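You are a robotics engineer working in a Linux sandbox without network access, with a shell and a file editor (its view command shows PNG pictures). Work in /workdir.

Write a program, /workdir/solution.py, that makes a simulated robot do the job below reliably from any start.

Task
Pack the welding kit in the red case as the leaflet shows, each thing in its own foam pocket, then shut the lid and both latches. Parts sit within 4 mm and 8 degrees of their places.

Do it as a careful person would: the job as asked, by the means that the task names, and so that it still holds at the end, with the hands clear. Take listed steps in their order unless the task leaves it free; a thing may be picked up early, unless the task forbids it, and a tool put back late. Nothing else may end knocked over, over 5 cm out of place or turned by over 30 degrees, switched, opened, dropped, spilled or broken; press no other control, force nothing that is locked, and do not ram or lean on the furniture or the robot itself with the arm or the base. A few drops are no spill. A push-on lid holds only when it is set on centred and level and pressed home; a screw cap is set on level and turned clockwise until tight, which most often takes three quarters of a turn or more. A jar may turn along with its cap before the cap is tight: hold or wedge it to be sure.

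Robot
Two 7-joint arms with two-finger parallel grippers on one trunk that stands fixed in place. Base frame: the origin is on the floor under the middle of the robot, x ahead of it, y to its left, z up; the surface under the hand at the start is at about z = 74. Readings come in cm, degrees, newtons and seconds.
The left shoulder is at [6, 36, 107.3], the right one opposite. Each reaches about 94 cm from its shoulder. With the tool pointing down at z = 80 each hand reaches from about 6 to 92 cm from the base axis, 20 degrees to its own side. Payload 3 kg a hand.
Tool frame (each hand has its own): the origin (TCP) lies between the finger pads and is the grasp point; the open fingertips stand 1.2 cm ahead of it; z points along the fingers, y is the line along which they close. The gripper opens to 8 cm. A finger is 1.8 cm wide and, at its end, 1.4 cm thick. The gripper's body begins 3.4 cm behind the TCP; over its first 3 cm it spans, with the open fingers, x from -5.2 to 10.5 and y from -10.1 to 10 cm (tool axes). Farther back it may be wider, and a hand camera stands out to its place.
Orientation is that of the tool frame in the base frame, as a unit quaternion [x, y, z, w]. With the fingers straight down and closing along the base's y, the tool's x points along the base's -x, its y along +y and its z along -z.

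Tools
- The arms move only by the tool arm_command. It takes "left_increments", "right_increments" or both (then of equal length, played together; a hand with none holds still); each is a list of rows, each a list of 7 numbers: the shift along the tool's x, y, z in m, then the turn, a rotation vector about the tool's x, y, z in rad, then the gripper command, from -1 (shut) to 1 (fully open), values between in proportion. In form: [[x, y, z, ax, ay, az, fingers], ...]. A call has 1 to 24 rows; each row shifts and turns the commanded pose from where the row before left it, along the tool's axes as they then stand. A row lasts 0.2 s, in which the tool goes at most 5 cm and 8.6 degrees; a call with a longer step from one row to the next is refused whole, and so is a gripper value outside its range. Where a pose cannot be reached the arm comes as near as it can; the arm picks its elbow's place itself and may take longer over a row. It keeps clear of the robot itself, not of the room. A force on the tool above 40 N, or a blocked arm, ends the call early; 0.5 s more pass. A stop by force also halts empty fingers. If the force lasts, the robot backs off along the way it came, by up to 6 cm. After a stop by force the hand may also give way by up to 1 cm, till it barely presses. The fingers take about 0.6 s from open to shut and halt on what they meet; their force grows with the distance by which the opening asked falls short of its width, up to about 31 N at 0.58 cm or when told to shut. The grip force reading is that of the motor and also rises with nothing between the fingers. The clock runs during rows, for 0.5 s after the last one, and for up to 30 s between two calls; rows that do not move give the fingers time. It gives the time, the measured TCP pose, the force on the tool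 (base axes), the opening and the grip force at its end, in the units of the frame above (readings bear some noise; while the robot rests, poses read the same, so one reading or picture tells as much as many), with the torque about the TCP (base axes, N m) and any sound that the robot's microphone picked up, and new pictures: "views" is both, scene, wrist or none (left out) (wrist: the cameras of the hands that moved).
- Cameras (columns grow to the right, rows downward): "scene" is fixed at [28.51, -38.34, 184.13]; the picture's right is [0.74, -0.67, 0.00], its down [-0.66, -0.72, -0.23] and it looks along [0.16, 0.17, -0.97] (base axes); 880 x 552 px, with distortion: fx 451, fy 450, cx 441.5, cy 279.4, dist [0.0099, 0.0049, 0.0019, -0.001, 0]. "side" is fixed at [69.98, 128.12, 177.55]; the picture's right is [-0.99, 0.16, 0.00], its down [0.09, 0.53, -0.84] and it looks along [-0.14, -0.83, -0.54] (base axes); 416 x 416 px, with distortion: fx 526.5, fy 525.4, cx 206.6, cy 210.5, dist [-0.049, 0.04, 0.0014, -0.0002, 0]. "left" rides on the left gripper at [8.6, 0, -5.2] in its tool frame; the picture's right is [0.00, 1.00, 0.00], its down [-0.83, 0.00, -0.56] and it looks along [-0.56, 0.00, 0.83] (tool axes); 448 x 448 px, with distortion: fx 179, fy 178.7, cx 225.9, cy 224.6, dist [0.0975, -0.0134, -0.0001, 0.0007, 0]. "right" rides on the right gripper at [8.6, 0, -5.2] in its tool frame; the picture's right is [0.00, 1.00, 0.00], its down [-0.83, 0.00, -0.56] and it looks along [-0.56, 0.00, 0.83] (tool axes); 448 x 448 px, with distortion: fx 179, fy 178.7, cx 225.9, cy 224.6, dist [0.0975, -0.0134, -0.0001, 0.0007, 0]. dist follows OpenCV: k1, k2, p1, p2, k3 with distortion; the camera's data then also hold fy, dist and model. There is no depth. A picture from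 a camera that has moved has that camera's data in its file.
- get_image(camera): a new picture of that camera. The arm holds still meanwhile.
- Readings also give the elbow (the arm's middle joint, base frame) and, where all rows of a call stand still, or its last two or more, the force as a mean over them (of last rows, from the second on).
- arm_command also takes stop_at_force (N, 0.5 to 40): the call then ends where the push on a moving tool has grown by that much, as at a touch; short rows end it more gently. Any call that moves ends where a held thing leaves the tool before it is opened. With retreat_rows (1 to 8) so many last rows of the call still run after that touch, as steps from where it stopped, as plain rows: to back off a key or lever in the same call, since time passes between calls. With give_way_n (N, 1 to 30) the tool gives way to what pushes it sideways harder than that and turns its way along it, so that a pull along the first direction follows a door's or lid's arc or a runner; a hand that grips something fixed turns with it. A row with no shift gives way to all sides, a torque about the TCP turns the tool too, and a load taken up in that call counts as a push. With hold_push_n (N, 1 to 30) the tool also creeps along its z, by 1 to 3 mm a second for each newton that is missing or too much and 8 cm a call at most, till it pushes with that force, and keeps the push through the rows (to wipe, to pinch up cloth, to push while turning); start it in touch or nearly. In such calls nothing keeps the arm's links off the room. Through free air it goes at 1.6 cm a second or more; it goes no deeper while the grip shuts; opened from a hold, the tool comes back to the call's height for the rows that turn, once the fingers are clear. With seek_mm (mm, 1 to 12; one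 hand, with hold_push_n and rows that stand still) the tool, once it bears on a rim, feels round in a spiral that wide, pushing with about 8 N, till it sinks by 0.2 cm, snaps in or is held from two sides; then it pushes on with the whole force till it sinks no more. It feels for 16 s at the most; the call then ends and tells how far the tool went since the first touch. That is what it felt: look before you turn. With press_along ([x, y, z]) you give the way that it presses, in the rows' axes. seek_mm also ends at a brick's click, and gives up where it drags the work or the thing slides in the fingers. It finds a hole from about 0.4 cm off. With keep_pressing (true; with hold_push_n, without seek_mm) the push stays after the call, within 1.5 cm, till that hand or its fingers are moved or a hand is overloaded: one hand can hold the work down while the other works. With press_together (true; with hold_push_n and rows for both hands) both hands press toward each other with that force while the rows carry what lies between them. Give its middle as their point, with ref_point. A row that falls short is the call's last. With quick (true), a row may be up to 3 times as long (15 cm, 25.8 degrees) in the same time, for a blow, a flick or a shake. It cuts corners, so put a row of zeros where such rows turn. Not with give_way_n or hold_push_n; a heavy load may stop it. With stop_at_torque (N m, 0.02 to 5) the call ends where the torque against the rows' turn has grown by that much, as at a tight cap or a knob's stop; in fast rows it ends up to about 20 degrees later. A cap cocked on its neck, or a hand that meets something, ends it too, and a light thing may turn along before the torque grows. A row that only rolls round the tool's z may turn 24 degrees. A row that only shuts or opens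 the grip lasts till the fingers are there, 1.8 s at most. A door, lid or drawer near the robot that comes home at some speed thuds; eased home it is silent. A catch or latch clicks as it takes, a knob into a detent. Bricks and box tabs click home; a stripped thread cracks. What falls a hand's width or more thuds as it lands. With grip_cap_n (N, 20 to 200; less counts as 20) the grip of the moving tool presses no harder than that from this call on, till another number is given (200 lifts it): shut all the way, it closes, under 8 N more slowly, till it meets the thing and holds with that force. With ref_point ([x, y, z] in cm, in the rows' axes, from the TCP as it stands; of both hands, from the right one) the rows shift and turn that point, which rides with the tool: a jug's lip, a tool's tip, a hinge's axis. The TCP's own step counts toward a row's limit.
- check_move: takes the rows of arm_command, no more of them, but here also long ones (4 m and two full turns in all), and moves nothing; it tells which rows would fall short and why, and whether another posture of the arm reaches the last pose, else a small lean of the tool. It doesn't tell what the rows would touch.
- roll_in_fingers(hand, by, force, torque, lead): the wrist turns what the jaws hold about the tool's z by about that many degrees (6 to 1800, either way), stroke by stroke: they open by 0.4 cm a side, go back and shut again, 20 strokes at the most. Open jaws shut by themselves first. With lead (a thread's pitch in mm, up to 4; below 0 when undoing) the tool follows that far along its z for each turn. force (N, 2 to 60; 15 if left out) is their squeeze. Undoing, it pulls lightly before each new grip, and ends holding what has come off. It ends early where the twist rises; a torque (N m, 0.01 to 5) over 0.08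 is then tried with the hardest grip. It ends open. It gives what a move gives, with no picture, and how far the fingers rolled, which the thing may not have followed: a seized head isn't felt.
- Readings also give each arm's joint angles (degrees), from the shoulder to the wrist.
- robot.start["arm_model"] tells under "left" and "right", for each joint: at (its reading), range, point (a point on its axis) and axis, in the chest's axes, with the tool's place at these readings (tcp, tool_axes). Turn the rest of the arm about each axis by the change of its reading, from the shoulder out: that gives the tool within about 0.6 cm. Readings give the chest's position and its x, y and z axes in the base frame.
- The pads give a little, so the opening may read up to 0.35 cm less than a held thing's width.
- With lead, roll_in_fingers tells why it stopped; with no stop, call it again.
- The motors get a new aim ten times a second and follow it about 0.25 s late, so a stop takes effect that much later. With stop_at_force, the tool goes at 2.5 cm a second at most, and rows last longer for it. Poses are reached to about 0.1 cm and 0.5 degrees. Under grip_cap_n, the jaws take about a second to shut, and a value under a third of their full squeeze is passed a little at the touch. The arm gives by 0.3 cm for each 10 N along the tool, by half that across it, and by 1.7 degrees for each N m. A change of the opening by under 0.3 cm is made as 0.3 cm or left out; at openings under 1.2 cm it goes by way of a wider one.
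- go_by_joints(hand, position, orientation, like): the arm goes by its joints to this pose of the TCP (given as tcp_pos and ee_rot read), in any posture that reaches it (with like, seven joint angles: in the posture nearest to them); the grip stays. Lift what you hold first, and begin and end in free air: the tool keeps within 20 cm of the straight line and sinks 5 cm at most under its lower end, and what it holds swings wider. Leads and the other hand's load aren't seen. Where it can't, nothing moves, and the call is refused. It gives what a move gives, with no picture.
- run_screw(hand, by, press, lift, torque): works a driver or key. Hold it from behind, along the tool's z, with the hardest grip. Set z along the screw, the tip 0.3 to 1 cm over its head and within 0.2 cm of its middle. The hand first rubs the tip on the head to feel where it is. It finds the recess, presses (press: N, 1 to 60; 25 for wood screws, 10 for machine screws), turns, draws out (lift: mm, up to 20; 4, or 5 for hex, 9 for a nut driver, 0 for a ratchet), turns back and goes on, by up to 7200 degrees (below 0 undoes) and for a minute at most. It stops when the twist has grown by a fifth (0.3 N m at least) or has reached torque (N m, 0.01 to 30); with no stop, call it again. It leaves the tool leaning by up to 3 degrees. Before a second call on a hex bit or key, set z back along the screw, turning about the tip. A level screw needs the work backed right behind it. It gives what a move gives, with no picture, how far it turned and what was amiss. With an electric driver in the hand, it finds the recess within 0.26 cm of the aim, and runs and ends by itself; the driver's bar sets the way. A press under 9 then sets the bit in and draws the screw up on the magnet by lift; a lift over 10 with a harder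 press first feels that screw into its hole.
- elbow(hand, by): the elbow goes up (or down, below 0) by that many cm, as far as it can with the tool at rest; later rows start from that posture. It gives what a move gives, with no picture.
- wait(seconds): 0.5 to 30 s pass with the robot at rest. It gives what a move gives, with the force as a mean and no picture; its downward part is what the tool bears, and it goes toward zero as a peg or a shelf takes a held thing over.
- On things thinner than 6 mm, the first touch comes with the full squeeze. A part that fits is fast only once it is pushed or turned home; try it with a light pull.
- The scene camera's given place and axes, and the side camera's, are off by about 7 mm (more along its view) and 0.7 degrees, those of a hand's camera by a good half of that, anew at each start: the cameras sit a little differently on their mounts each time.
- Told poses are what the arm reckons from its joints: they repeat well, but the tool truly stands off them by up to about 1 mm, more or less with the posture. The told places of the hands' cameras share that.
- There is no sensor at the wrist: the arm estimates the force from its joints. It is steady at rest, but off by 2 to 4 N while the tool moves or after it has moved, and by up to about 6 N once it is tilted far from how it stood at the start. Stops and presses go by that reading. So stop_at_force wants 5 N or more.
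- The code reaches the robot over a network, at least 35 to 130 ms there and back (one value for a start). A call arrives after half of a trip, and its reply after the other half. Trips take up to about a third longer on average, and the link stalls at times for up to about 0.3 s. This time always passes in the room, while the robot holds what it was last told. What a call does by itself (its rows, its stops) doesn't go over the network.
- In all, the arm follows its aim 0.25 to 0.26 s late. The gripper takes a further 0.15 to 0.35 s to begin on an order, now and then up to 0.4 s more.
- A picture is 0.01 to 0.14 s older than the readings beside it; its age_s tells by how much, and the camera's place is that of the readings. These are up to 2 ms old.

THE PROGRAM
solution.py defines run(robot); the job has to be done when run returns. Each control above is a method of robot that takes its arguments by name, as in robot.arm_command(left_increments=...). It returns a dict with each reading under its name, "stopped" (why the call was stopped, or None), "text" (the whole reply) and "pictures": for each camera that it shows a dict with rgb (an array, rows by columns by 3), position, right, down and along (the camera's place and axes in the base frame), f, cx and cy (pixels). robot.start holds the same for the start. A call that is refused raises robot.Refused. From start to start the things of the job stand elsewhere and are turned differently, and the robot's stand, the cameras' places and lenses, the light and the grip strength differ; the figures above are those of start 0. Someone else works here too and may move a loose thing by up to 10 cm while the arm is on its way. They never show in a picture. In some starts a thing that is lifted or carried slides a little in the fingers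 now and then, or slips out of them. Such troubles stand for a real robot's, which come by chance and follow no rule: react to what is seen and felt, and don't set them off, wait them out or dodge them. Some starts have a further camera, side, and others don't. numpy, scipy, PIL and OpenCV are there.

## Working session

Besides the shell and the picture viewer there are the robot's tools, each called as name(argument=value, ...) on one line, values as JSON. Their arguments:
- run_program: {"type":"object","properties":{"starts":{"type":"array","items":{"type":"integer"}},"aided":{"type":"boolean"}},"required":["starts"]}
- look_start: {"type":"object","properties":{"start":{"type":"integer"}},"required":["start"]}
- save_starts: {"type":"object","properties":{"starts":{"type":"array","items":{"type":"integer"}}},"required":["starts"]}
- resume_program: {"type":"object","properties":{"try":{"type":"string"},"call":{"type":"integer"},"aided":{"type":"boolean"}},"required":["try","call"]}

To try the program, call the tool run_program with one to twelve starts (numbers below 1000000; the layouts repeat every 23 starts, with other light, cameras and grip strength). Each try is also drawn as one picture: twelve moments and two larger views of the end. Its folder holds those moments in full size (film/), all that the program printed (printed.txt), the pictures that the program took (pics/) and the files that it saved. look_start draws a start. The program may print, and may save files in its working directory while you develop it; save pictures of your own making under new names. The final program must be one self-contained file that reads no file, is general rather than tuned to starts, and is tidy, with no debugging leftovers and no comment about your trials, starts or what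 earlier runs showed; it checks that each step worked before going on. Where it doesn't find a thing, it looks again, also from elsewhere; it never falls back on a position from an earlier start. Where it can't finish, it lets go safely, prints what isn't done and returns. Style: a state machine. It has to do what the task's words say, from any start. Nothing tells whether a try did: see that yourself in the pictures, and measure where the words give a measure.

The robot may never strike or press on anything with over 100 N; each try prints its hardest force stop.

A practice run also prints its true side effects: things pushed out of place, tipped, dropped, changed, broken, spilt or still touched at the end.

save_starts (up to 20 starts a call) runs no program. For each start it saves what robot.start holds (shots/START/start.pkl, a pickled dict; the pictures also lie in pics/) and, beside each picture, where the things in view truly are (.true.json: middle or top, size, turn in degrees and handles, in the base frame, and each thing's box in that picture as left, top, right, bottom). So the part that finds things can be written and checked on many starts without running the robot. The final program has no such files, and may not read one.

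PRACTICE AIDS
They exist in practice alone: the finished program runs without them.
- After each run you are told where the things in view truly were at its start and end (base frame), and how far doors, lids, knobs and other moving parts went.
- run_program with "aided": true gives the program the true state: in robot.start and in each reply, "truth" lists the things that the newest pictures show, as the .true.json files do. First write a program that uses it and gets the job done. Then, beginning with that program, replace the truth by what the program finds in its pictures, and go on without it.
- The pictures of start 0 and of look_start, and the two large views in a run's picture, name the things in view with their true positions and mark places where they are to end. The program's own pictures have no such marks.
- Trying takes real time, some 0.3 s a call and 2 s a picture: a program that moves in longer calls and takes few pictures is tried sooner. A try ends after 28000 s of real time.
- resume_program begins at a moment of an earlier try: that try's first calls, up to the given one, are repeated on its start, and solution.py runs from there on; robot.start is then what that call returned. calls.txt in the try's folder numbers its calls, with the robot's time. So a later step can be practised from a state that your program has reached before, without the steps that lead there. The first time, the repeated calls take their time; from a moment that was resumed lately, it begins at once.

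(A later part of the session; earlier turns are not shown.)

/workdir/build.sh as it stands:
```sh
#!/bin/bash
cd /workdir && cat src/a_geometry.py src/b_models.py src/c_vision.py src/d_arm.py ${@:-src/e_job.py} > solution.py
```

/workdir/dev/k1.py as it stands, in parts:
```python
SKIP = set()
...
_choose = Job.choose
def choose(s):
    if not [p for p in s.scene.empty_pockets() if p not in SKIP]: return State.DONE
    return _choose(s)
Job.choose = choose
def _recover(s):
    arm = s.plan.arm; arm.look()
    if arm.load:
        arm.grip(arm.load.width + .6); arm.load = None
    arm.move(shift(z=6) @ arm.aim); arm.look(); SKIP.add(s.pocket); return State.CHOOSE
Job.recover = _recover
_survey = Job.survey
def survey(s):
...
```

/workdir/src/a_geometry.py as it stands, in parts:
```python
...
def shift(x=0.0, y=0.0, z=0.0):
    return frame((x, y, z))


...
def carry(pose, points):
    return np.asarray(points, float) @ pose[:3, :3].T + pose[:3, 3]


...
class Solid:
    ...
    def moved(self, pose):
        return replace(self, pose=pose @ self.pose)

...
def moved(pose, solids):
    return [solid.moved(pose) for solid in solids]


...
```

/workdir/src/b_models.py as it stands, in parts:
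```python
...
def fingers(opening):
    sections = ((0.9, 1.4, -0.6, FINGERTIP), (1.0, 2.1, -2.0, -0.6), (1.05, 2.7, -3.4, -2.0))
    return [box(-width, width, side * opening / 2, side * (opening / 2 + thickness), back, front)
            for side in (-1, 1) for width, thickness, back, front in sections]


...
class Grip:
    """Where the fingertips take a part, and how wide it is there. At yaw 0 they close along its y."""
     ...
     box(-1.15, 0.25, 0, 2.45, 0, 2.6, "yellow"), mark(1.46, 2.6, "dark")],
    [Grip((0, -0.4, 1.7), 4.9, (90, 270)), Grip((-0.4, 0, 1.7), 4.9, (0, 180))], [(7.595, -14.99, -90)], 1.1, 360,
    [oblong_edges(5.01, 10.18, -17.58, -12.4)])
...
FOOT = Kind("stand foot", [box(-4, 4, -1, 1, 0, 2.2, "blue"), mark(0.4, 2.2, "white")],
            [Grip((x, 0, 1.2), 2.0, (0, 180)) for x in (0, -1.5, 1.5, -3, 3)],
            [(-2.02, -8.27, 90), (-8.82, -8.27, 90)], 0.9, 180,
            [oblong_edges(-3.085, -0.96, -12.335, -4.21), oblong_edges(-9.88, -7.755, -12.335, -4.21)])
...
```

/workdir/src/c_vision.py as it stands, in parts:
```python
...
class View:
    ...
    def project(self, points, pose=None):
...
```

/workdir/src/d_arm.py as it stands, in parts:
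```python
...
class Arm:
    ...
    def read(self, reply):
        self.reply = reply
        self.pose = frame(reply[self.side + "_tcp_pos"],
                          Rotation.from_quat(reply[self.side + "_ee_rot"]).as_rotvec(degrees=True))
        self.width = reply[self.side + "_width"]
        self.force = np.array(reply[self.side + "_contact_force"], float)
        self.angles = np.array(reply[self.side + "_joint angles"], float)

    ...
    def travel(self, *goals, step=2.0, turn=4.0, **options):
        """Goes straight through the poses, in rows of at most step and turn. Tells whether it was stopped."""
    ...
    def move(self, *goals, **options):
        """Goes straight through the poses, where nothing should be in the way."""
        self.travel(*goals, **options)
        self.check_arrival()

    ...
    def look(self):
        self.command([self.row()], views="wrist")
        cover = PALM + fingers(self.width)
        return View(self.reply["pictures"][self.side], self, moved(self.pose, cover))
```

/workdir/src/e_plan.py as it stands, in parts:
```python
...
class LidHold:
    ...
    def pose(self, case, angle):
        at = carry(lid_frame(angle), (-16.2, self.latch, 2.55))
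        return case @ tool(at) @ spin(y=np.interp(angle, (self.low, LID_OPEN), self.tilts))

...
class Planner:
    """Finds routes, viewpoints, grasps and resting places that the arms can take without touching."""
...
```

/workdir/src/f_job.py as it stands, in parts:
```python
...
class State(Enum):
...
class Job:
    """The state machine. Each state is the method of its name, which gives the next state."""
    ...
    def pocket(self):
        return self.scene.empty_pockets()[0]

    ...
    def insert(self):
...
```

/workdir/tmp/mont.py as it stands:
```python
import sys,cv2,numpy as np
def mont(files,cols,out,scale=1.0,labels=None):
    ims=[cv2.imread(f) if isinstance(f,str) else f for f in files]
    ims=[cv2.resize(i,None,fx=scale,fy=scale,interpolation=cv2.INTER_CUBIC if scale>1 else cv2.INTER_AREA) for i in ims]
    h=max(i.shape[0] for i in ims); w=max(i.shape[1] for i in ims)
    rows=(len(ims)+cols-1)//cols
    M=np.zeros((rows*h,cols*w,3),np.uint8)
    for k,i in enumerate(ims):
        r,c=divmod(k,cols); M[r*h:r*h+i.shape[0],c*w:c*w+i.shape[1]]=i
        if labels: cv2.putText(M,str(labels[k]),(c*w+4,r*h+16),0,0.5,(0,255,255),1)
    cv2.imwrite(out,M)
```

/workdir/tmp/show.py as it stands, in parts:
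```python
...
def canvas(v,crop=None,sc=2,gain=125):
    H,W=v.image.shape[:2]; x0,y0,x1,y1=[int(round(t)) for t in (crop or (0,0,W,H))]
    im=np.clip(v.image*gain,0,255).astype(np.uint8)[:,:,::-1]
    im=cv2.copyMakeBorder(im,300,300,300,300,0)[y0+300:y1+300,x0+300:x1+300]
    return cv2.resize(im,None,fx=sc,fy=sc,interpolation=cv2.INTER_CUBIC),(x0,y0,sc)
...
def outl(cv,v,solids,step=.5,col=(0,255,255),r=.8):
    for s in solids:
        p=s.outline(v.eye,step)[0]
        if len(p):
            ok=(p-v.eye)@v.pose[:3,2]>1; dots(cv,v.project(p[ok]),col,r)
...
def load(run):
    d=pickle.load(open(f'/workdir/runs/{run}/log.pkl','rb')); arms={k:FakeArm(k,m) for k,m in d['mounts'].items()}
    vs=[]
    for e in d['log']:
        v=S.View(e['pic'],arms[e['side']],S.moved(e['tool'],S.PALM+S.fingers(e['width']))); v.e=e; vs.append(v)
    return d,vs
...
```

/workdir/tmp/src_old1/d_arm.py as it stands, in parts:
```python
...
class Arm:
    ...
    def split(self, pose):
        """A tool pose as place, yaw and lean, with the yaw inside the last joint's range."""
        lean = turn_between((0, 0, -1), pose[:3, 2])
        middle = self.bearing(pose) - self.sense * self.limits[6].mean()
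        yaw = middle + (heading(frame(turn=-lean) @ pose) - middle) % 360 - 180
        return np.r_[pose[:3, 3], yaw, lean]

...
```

View /workdir/runs/014_start12/film.png

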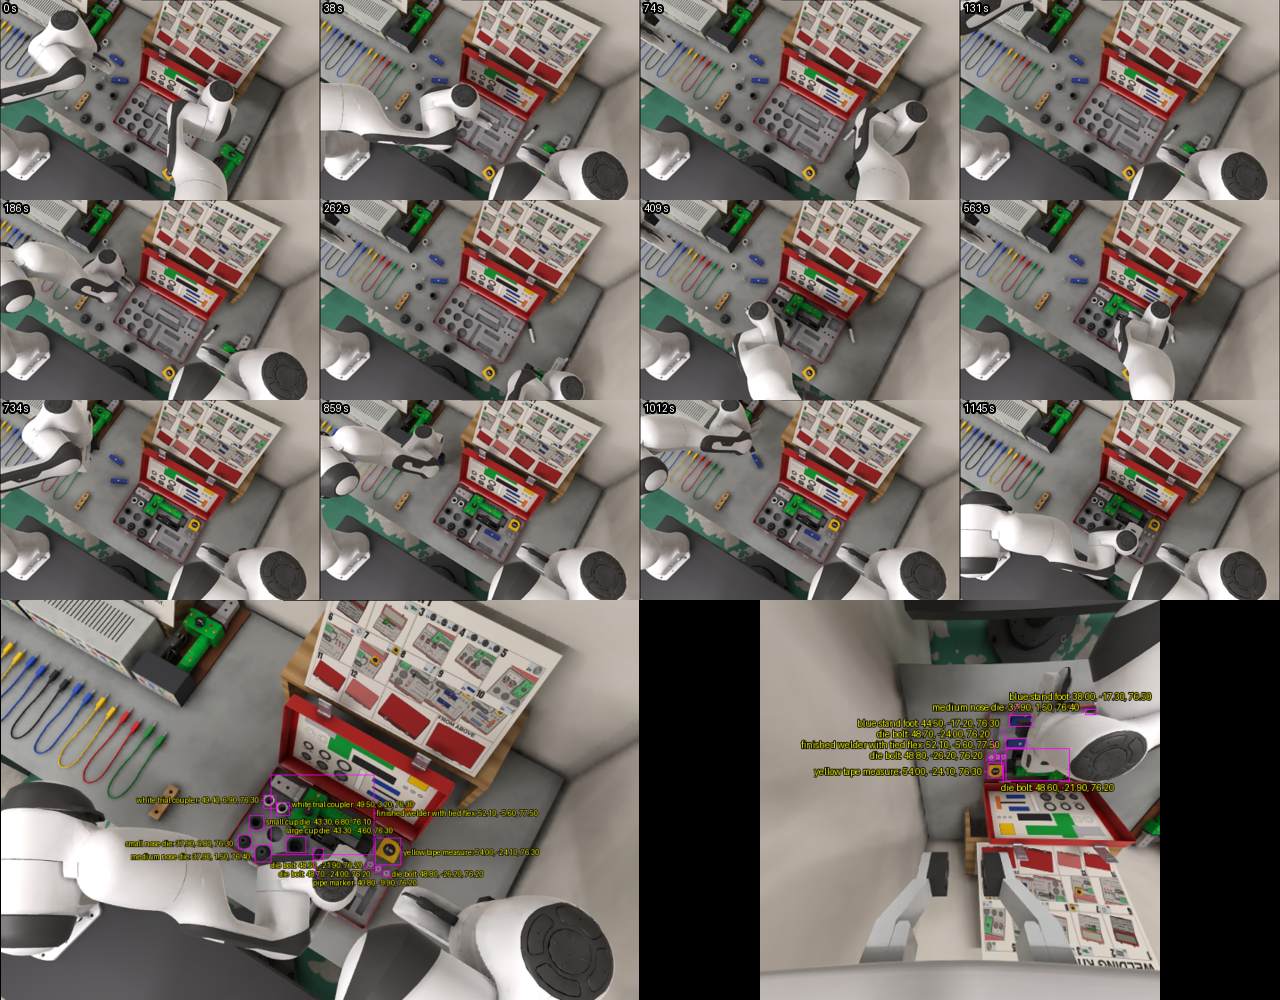

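```bash
cd /workdir
cat > tmp/t16.py <<'E'
import sys; sys.path.insert(0,'/workdir/tmp')
from show import *
d,vs=load('014_start12'); ims=[]
for n in d['notes']:
    if n[1]=='hand':
        v=vs[n[0]]; m=v.project(S.carry(n[2],[(0,0,-10)]))[0]; h=150
        cv=canvas(v,(m[0]-h,m[1]-h,m[0]+h,m[1]+h),2.4,110)
        outl(cv,v,S.moved(n[2],S.PALM+S.CAMERA_BODY+S.WRIST+S.fingers(n[3])),.6,(0,255,255),.8); ims.append(cv[0])
mont(ims,2,'tmp/m.png',1)
mont([canvas(vs[k],(100,120,350,370),2.4,110)[0] for k in (162,163,164,109)],2,'tmp/m2.png',1)
E
python3 tmp/t16.py
```

```text
(no output)
```

View /workdir/tmp/m.png

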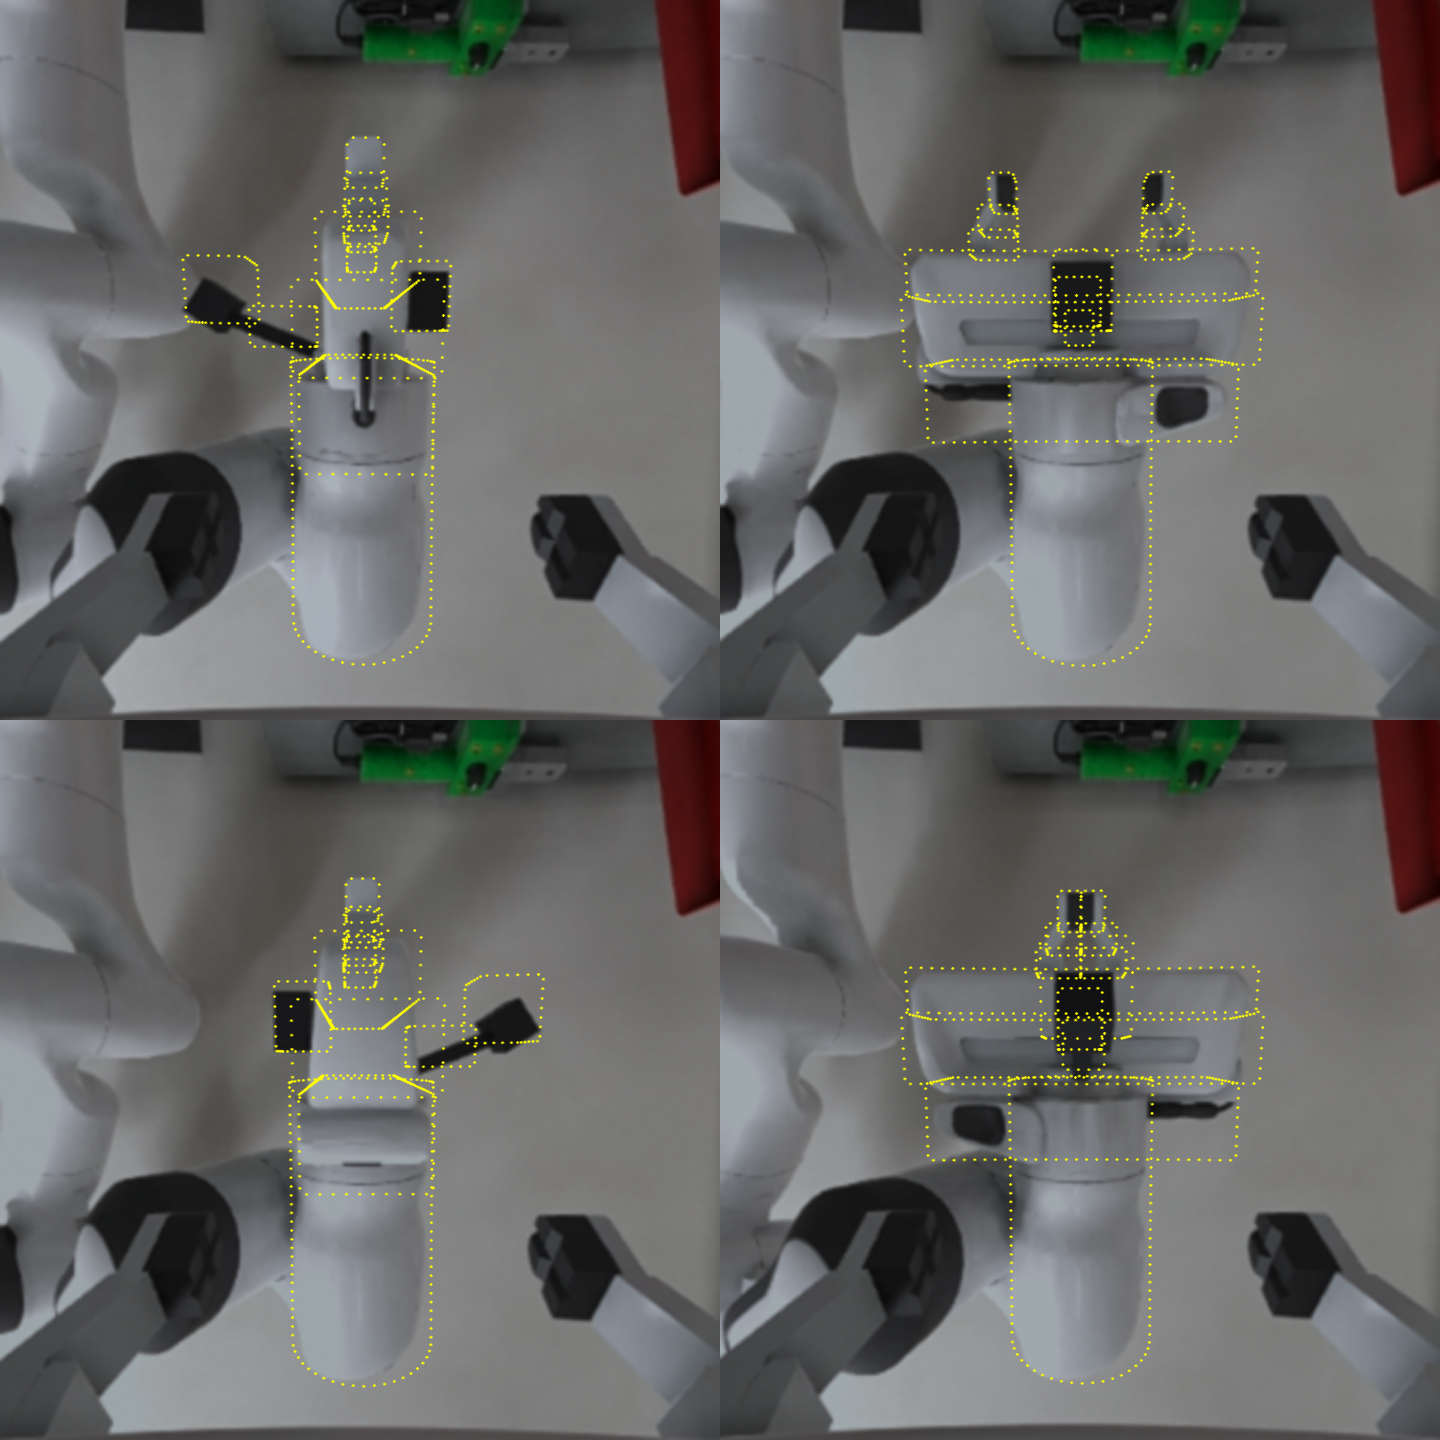

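View /workdir/tmp/m2.png

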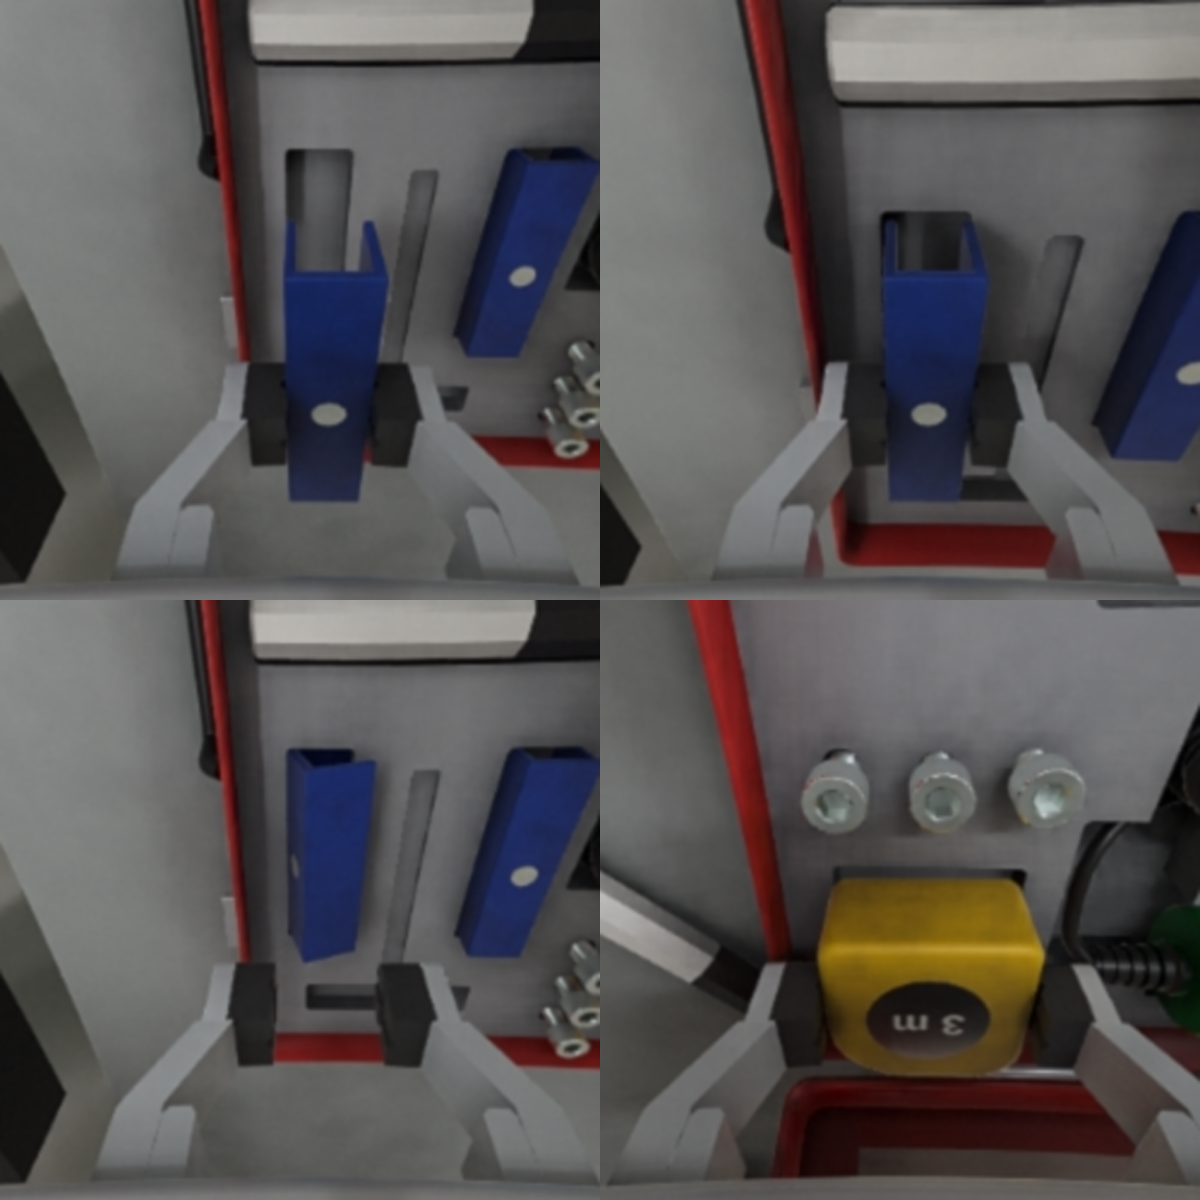

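```bash
cd /workdir; python3 - <<'E'
p='src/b_models.py'; s=open(p).read()
s=s.replace("[Grip((x, 0, 1.2), 2.0, (0, 180))","[Grip((x, 0, 1.5), 2.0, (0, 180))").replace("(-8.82, -8.27, 90)], 0.9, 180","(-8.82, -8.27, 90)], 1.0, 180")
s=s.replace("[(7.595, -14.99, -90)], 1.1, 360","[(7.595, -14.99, -90)], 1.2, 360")
open(p,'w').write(s)
s=open('dev/k1.py').read()
s=s[:s.index("_survey = Job.survey")]
s=s.replace('''    return _choose(s)
''','''    TRIES[s.pocket] = TRIES.get(s.pocket, 0) + 1
    if TRIES[s.pocket] > 4:
        SKIP.add(s.pocket); return State.CHOOSE
    return _choose(s)
TRIES = {}
Planner.lid_holds = lambda s, *a: []
''')
s=s.replace('''    arm = s.plan.arm; arm.look()
''','''    s.setbacks += 1
    if s.setbacks > 12: return State.DONE
    if not s.plan:
        SKIP.add(s.pocket); return State.CHOOSE
    arm = s.plan.arm; arm.look(); print('   truth', [(t['name'], t['centre'], t.get('tilt')) for t in arm.reply['truth'] if s.pocket.kind.name.split()[-1] in t['name']], arm.pose[:3,3])
''')
s=s.replace("arm.move(shift(z=6) @ arm.aim)","arm.travel(shift(z=6) @ arm.aim)")
open('dev/k2.py','w').write(s)
E
./build.sh src/e_plan.py src/f_job.py dev/debug.py dev/k2.py; python3 -c "import solution"
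```

```text
(no output)
```

run_program(starts=[100,101,102,103,104,105,106,107,108,109,110,111], aided=true)

```text
start 100: the program ran to its end; ended at 643 s after 337 calls; force stops 0; side effects: none; picture: runs/015_start100/film.png
truly, at the start (base frame, cm): finished welder with tied flex middle [51.8, -55.3, 76.9], turned -178.0 degrees; small cup die middle [42.3, 25.8, 75.5], turned -58.0 degrees; small nose die middle [69.4, 14.1, 75.7], turned -49.0 degrees; medium cup die middle [73.6, 3.3, 75.6], turned 148.0 degrees; medium nose die middle [51.2, 26.0, 75.8], turned -63.0 degrees; large cup die middle [50.0, 6.7, 75.7], turned 155.0 degrees; large nose die middle [61.5, 21.5, 75.9], turned 141.0 degrees; die bolt middle [40.1, -14.6, 75.6], turned -79.0 degrees; die bolt middle [39.8, 9.9, 75.6], turned 19.0 degrees; die bolt middle [40.0, -10.4, 75.6], turned 42.0 degrees; white trial coupler middle [71.3, 21.8, 75.7], turned -149.0 degrees; white trial coupler middle [63.1, 14.6, 75.7], turned 78.0 degrees; blue stand foot middle [79.1, 11.1, 75.1], turned -143.0 degrees; blue stand foot middle [59.5, 5.6, 75.1], turned -153.0 degrees; yellow tape measure middle [43.1, -43.3, 75.3], turned -87.0 degrees; pipe marker middle [53.3, -43.6, 74.7], turned -65.0 degrees
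truly, at the end (base frame, cm): finished welder with tied flex middle [51.8, -55.3, 76.9], turned -178.0 degrees; small cup die middle [53.3, -3.2, 76.1], turned 7.0 degrees; small nose die middle [47.9, -3.2, 76.3], turned -48.0 degrees; medium cup die middle [73.6, 3.3, 75.6], turned 148.0 degrees; medium nose die middle [47.9, -8.5, 76.4], turned -58.0 degrees; large cup die middle [50.0, 6.7, 75.7], turned 155.0 degrees; large nose die middle [48.0, -14.7, 76.5], turned 139.0 degrees; die bolt middle [58.6, -31.9, 76.2], turned -79.0 degrees; die bolt middle [58.8, -34.0, 76.2], turned -47.0 degrees; die bolt middle [58.7, -36.3, 76.2], turned -50.0 degrees; white trial coupler middle [59.6, -6.8, 76.3], turned -143.0 degrees; white trial coupler middle [59.6, -3.0, 76.3], turned 142.0 degrees; blue stand foot middle [47.5, -27.3, 76.6], turned 90.0 degrees; blue stand foot middle [54.2, -27.4, 76.5], turned 90.0 degrees; yellow tape measure middle [64.1, -34.0, 76.3], turned -89.0 degrees; pipe marker middle [50.9, -20.0, 76.2], turned -90.0 degrees

   #96 inspect 1.00 n52 d[-0.05  0.04 -0.  ] r[ 0.  -0.   0.2] z73.98
[562s cpu58 call293] PICK stand foot [ 2.9 24.6] left yaw27 slant0 skew0 open3.2 lid105.0
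   #97 hover 0.97 n116 d[ 0.    0.   -0.02] r[ 0.  0. -0.] z73.97
   #98 load 0.95 n45 d[-0.02  0.15 -0.07] r[ 0.   0.  -0.5]
[575s cpu59 call300] CARRY 
[575s cpu59 call300] INSERT 
   #99 load 0.95 n42 d[-0.09 -0.15  0.05] r[-0.2  0.3 -0.2]
   #99 case 0.98 n383 d[-0.05  0.13  0.04] r[ 0.1 -0.  -0.1] z76.22
   mouth d[ 0.    0.04 -0.03] r[-0.1  0.   0.3] F[-1.2  0.   0.4] w1.99 q[ 52.  72.   1.  44.  -2.  64. -37.] ()
      call306 arm_command [] stopped in row 7 (left hand): the force on the tool changed by as much as was asked; the commanded pose now lies on the row's line, as far along as the tool got
   down d[0.   0.02 1.01] r[-0.  -0.   0.3] F[-1.6 -0.5  1.6] w1.99 q[ 52.  72.   1.  44.  -2.  64. -37.] (True,)
INSERT: the stand foot does not go in
[585s cpu59 call306] RECOVER 
   truth [('blue stand foot', [79.1, 11.1, 75.1], 0), ('blue stand foot', [54.3, -27.3, 77.3], 0)] [ 54.29 -27.21  78.85]
[590s cpu59 call310] CHOOSE 
[590s cpu61 call310] INSPECT stand foot [22.5 30.1] left yaw-3 slant8 skew-40 open5.3 lid105.0
   #103 inspect 1.00 n51 d[-0.02  0.01 -0.  ] r[-0.   0.   0.2] z73.99
[603s cpu63 call316] PICK stand foot [22.5 30.1] left yaw-3 slant8 skew-40 open5.3 lid105.0
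   #104 hover 0.92 n115 d[ 0.01  0.   -0.03] r[-0. -0. -0.] z73.96
   #105 load 0.83 n42 d[-0.02  0.1  -0.1 ] r[0.  0.  0.8]
[620s cpu64 call325] CARRY 
[620s cpu64 call325] INSERT 
   #106 load 0.95 n42 d[-0.09 -0.1   0.01] r[-1.   0.2 -0.5]
   #106 case 0.81 n302 d[ 0.01 -0.   -0.05] r[-0.1  0.  -0. ] z76.17
   mouth d[-0.03  0.01  0.03] r[-0.1  0.   0.2] F[-0.6  0.   0.3] w1.99 q[ 55.  55.   1.  78.   6.  40. -38.] ()
      call334 arm_command [] stopped in row 6 (left hand): the force on the tool changed by as much as was asked; the commanded pose now lies on the row's line, as far along as the tool got
   down d[-0.   -0.03  1.04] r[-0.1  0.2  0.2] F[-1.4 -0.5  0.6] w1.99 q[ 55.  55.   1.  78.   6.  40. -38.] (True,)
[642s cpu65 call336] CHECK 
   #108 check 0.34 n56 d[0.01 0.   0.01] r[ 0.2  0.4 -0.4] z75.18
[642s cpu65 call337] CHOOSE 
CHOOSE: the key cannot be reached
[642s cpu69 call337] RECOVER 
[642s cpu69 call337] CHOOSE welder(-5,-37,-178) woodenblo(-11,39,0) key(21,-32,11)
mounts [(array([-0.04, -0.14,  0.35]), array([-0.42, -0.42, -0.24])), (array([ 0.21, -0.26, -0.53]), array([-0.25,  0.02, -0.27]))]

start 101: the program ran to its end; ended at 582 s after 305 calls; force stops 0; side effects: none; picture: runs/015_start101/film.png
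truly, at the start (base frame, cm): finished welder with tied flex middle [66.5, -50.1, 76.9], turned -5.0 degrees; small cup die middle [31.0, 11.8, 75.5], turned -10.0 degrees; small nose die middle [55.1, 15.6, 75.7], turned 11.0 degrees; medium cup die middle [45.0, 30.0, 75.6], turned -124.0 degrees; medium nose die middle [24.4, 8.4, 75.8], turned -164.0 degrees; large cup die middle [47.1, 18.5, 75.7], turned 119.0 degrees; large nose die middle [37.9, 10.7, 75.9], turned 149.0 degrees; die bolt middle [37.5, 30.8, 75.6], turned -8.0 degrees; die bolt middle [38.6, 19.1, 75.6], turned 86.0 degrees; die bolt middle [50.8, 27.1, 75.6], turned 129.0 degrees; white trial coupler middle [40.6, 23.7, 75.7], turned -74.0 degrees; white trial coupler middle [25.0, 31.6, 75.7], turned 44.0 degrees; blue stand foot middle [62.0, 30.0, 75.1], turned 105.0 degrees; blue stand foot middle [64.8, 8.5, 75.1], turned 122.0 degrees; yellow tape measure middle [34.4, -48.5, 75.3], turned 147.0 degrees; pipe marker middle [38.8, -40.1, 74.7], turned 74.0 degrees
truly, at the end (base frame, cm): finished welder with tied flex middle [66.5, -50.1, 76.9], turned -5.0 degrees; small cup die middle [31.0, 11.8, 75.5], turned -10.0 degrees; small nose die middle [32.9, 1.8, 76.3], turned 42.0 degrees; medium cup die middle [45.0, 30.0, 75.6], turned -124.0 degrees; medium nose die middle [32.8, -3.5, 76.4], turned -178.0 degrees; large cup die middle [47.1, 18.5, 75.7], turned 119.0 degrees; large nose die middle [37.9, 10.7, 75.9], turned 149.0 degrees; die bolt middle [43.8, -31.2, 76.2], turned 86.0 degrees; die bolt middle [43.6, -29.1, 76.2], turned 23.0 degrees; die bolt middle [43.7, -26.8, 76.2], turned 134.0 degrees; white trial coupler middle [44.4, 2.0, 76.3], turned -10.0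 degrees; white trial coupler middle [44.6, -1.8, 76.3], turned 79.0 degrees; blue stand foot middle [39.4, -22.5, 76.8], turned -90.0 degrees; blue stand foot middle [64.8, 8.5, 75.1], turned 122.0 degrees; yellow tape measure middle [49.2, -29.0, 76.3], turned -91.0 degrees; pipe marker middle [36.0, -14.9, 76.2], turned -90.0 degrees
d[ 0.05  0.01 -0.03] r[-0.5  0.  -0.5] z74.97
[492s cpu55 call260] CHOOSE 
[492s cpu55 call260] INSPECT marker [ -2.7 -26. ] right yaw164 slant0 skew0 open2.7 lid105.0
   #79 inspect 0.83 n57 d[ 0.03  0.06 -0.  ] r[ 0.   0.  -0.2] z74.17
[497s cpu55 call263] PICK marker [ -2.7 -25.9] right yaw164 slant0 skew0 open2.7 lid105.0
   #80 hover 0.80 n119 d[-0.   -0.   -0.07] r[ 0.   0.  -0.1] z74.10
   #81 load 0.75 n30 d[-0.   -0.03  0.07] r[-0.   0.  -0.4]
[510s cpu55 call270] CARRY 
[510s cpu56 call270] INSERT 
   #82 load 0.89 n30 d[-0.08  0.08  0.2 ] r[0.2 0.6 0.3]
   #82 case 0.97 n502 d[-0.06 -0.04 -0.04] r[-0.  -0.1 -0.1] z76.19
   mouth d[ 0.03 -0.01 -0.02] r[0.2 0.2 0.1] F[-1.7 -1.1  2.1] w1.38 q[ 35.  14.   0. 160.   3.   6.  33.] ()
   down d[0.05 0.01 0.51] r[0.2 0.2 0.1] F[-1.7  0.9  2.1] w1.38 q[ 35.  15.   1. 160.   3.   5.  33.] (False,)
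[526s cpu56 call278] CHECK 
   #84 check 0.72 n57 d[0.03 0.05 0.  ] r[-0.9  1.4  0. ] z75.50
[526s cpu56 call279] CHOOSE 
[526s cpu56 call279] INSPECT stand foot [20.5 44.1] left yaw105 slant8 skew0 open3.2 lid105.0
   #85 inspect 1.00 n52 d[ 0.   -0.03 -0.  ] r[ 0.   0.  -0.1] z74.00
[538s cpu56 call284] PICK stand foot [20.5 44.1] left yaw105 slant8 skew0 open3.2 lid105.0
   #86 hover 0.96 n116 d[-0.    0.01 -0.02] r[ 0.  0. -0.] z73.98
   #87 load 0.93 n27 d[-0.01  0.03 -0.07] r[0.  0.  0.3]
[556s cpu57 call292] CARRY 
[556s cpu57 call292] INSERT 
   #88 load 0.91 n25 d[-0.13 -0.05 -0.01] r[-0.2  0.9  0.1]
   #88 case 0.99 n449 d[-0.05 -0.14  0.02] r[ 0.  -0.   0.1] z76.21
   mouth d[-0.    0.06  0.03] r[ 0.  -0.   0.2] F[ 0.3 -1.8 -1.5] w1.96 q[ 59.  43.   1.  97.  -6.  47. -26.] ()
      call301 arm_command [] stopped in row 9 (left hand): the force on the tool changed by as much as was asked; the commanded pose now lies on the row's line, as far along as the tool got
   down d[0.09 0.   0.78] r[-0.5  0.1  0.1] F[ 1.4 -1.8 -1.3] w1.96 q[ 59.  43.   1.  97.  -6.  46. -26.] (True,)
INSERT: the stand foot does not go in
[578s cpu60 call301] RECOVER 
   truth [('blue stand foot', [39.4, -22.5, 77.2], 3), ('blue stand foot', [64.8, 8.5, 75.1], 0)] [ 39.42 -19.54  78.75]
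[582s cpu60 call305] CHOOSE 
[582s cpu60 call305] SEARCH 
[582s cpu60 call305] CHOOSE welder(25,-36,-5) woodenblo(-11,39,0)
[582s cpu60 call305] SEARCH 
[582s cpu60 call305] CHOOSE welder(25,-36,-5) woodenblo(-11,39,0)
mounts [(array([0.09, 0.13, 0.51]), array([-0.87,  0.09, -0.24])), (array([ 0.11, -0.2 ,  0.02]), array([-0.03, -0.06, -0.32]))]

start 102: the program ran to its end; ended at 611 s after 318 calls; force stops 0; side effects: none; picture: runs/015_start102/film.png
truly, at the start (base frame, cm): finished welder with tied flex middle [53.1, -39.5, 76.9], turned -161.0 degrees; small cup die middle [61.9, 16.6, 75.5], turned 166.0 degrees; small nose die middle [38.2, 11.3, 75.7], turned 155.0 degrees; medium cup die middle [42.6, 35.6, 75.6], turned -133.0 degrees; medium nose die middle [73.8, 9.5, 75.8], turned 26.0 degrees; large cup die middle [55.5, 21.7, 75.7], turned 79.0 degrees; large nose die middle [58.1, 29.2, 75.9], turned 138.0 degrees; die bolt middle [55.8, 15.8, 75.6], turned -58.0 degrees; die bolt middle [70.1, 20.8, 75.6], turned 36.0 degrees; die bolt middle [44.7, 41.0, 75.6], turned -173.0 degrees; white trial coupler middle [40.0, 28.8, 75.7], turned 13.0 degrees; white trial coupler middle [71.7, 32.2, 75.7], turned 149.0 degrees; blue stand foot middle [82.6, 6.1, 75.1], turned -28.0 degrees; blue stand foot middle [41.4, 22.1, 75.1], turned -14.0 degrees; yellow tape measure middle [77.6, -42.5, 75.3], turned 117.0 degrees; pipe marker middle [84.8, -25.4, 74.7], turned -125.0 degrees
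truly, at the end (base frame, cm): finished welder with tied flex middle [53.1, -39.5, 76.9], turned -161.0 degrees; small cup die middle [53.2, 6.7, 76.1], turned 103.0 degrees; small nose die middle [47.9, 6.8, 76.3], turned 148.0 degrees; medium cup die middle [53.3, 1.4, 76.2], turned -135.0 degrees; medium nose die middle [73.8, 9.5, 75.8], turned 26.0 degrees; large cup die middle [53.3, -4.6, 76.3], turned 51.0 degrees; large nose die middle [47.9, -4.7, 76.5], turned 145.0 degrees; die bolt middle [58.7, -22.0, 76.2], turned -63.0 degrees; die bolt middle [70.1, 20.8, 75.6], turned 36.0 degrees; die bolt middle [58.7, -24.0, 76.2], turned 87.0 degrees; white trial coupler middle [59.5, 6.9, 76.3], turned 73.0 degrees; white trial coupler middle [59.6, 3.1, 76.3], turned 64.0 degrees; blue stand foot middle [82.6, 6.1, 75.1], turned -28.0 degrees; blue stand foot middle [54.8, -17.3, 76.6], turned -90.0 degrees; yellow tape measure middle [64.1, -24.0, 76.3], turned -88.0 degrees; pipe marker middle [84.8, -25.4, 74.7], turned -125.0 degrees
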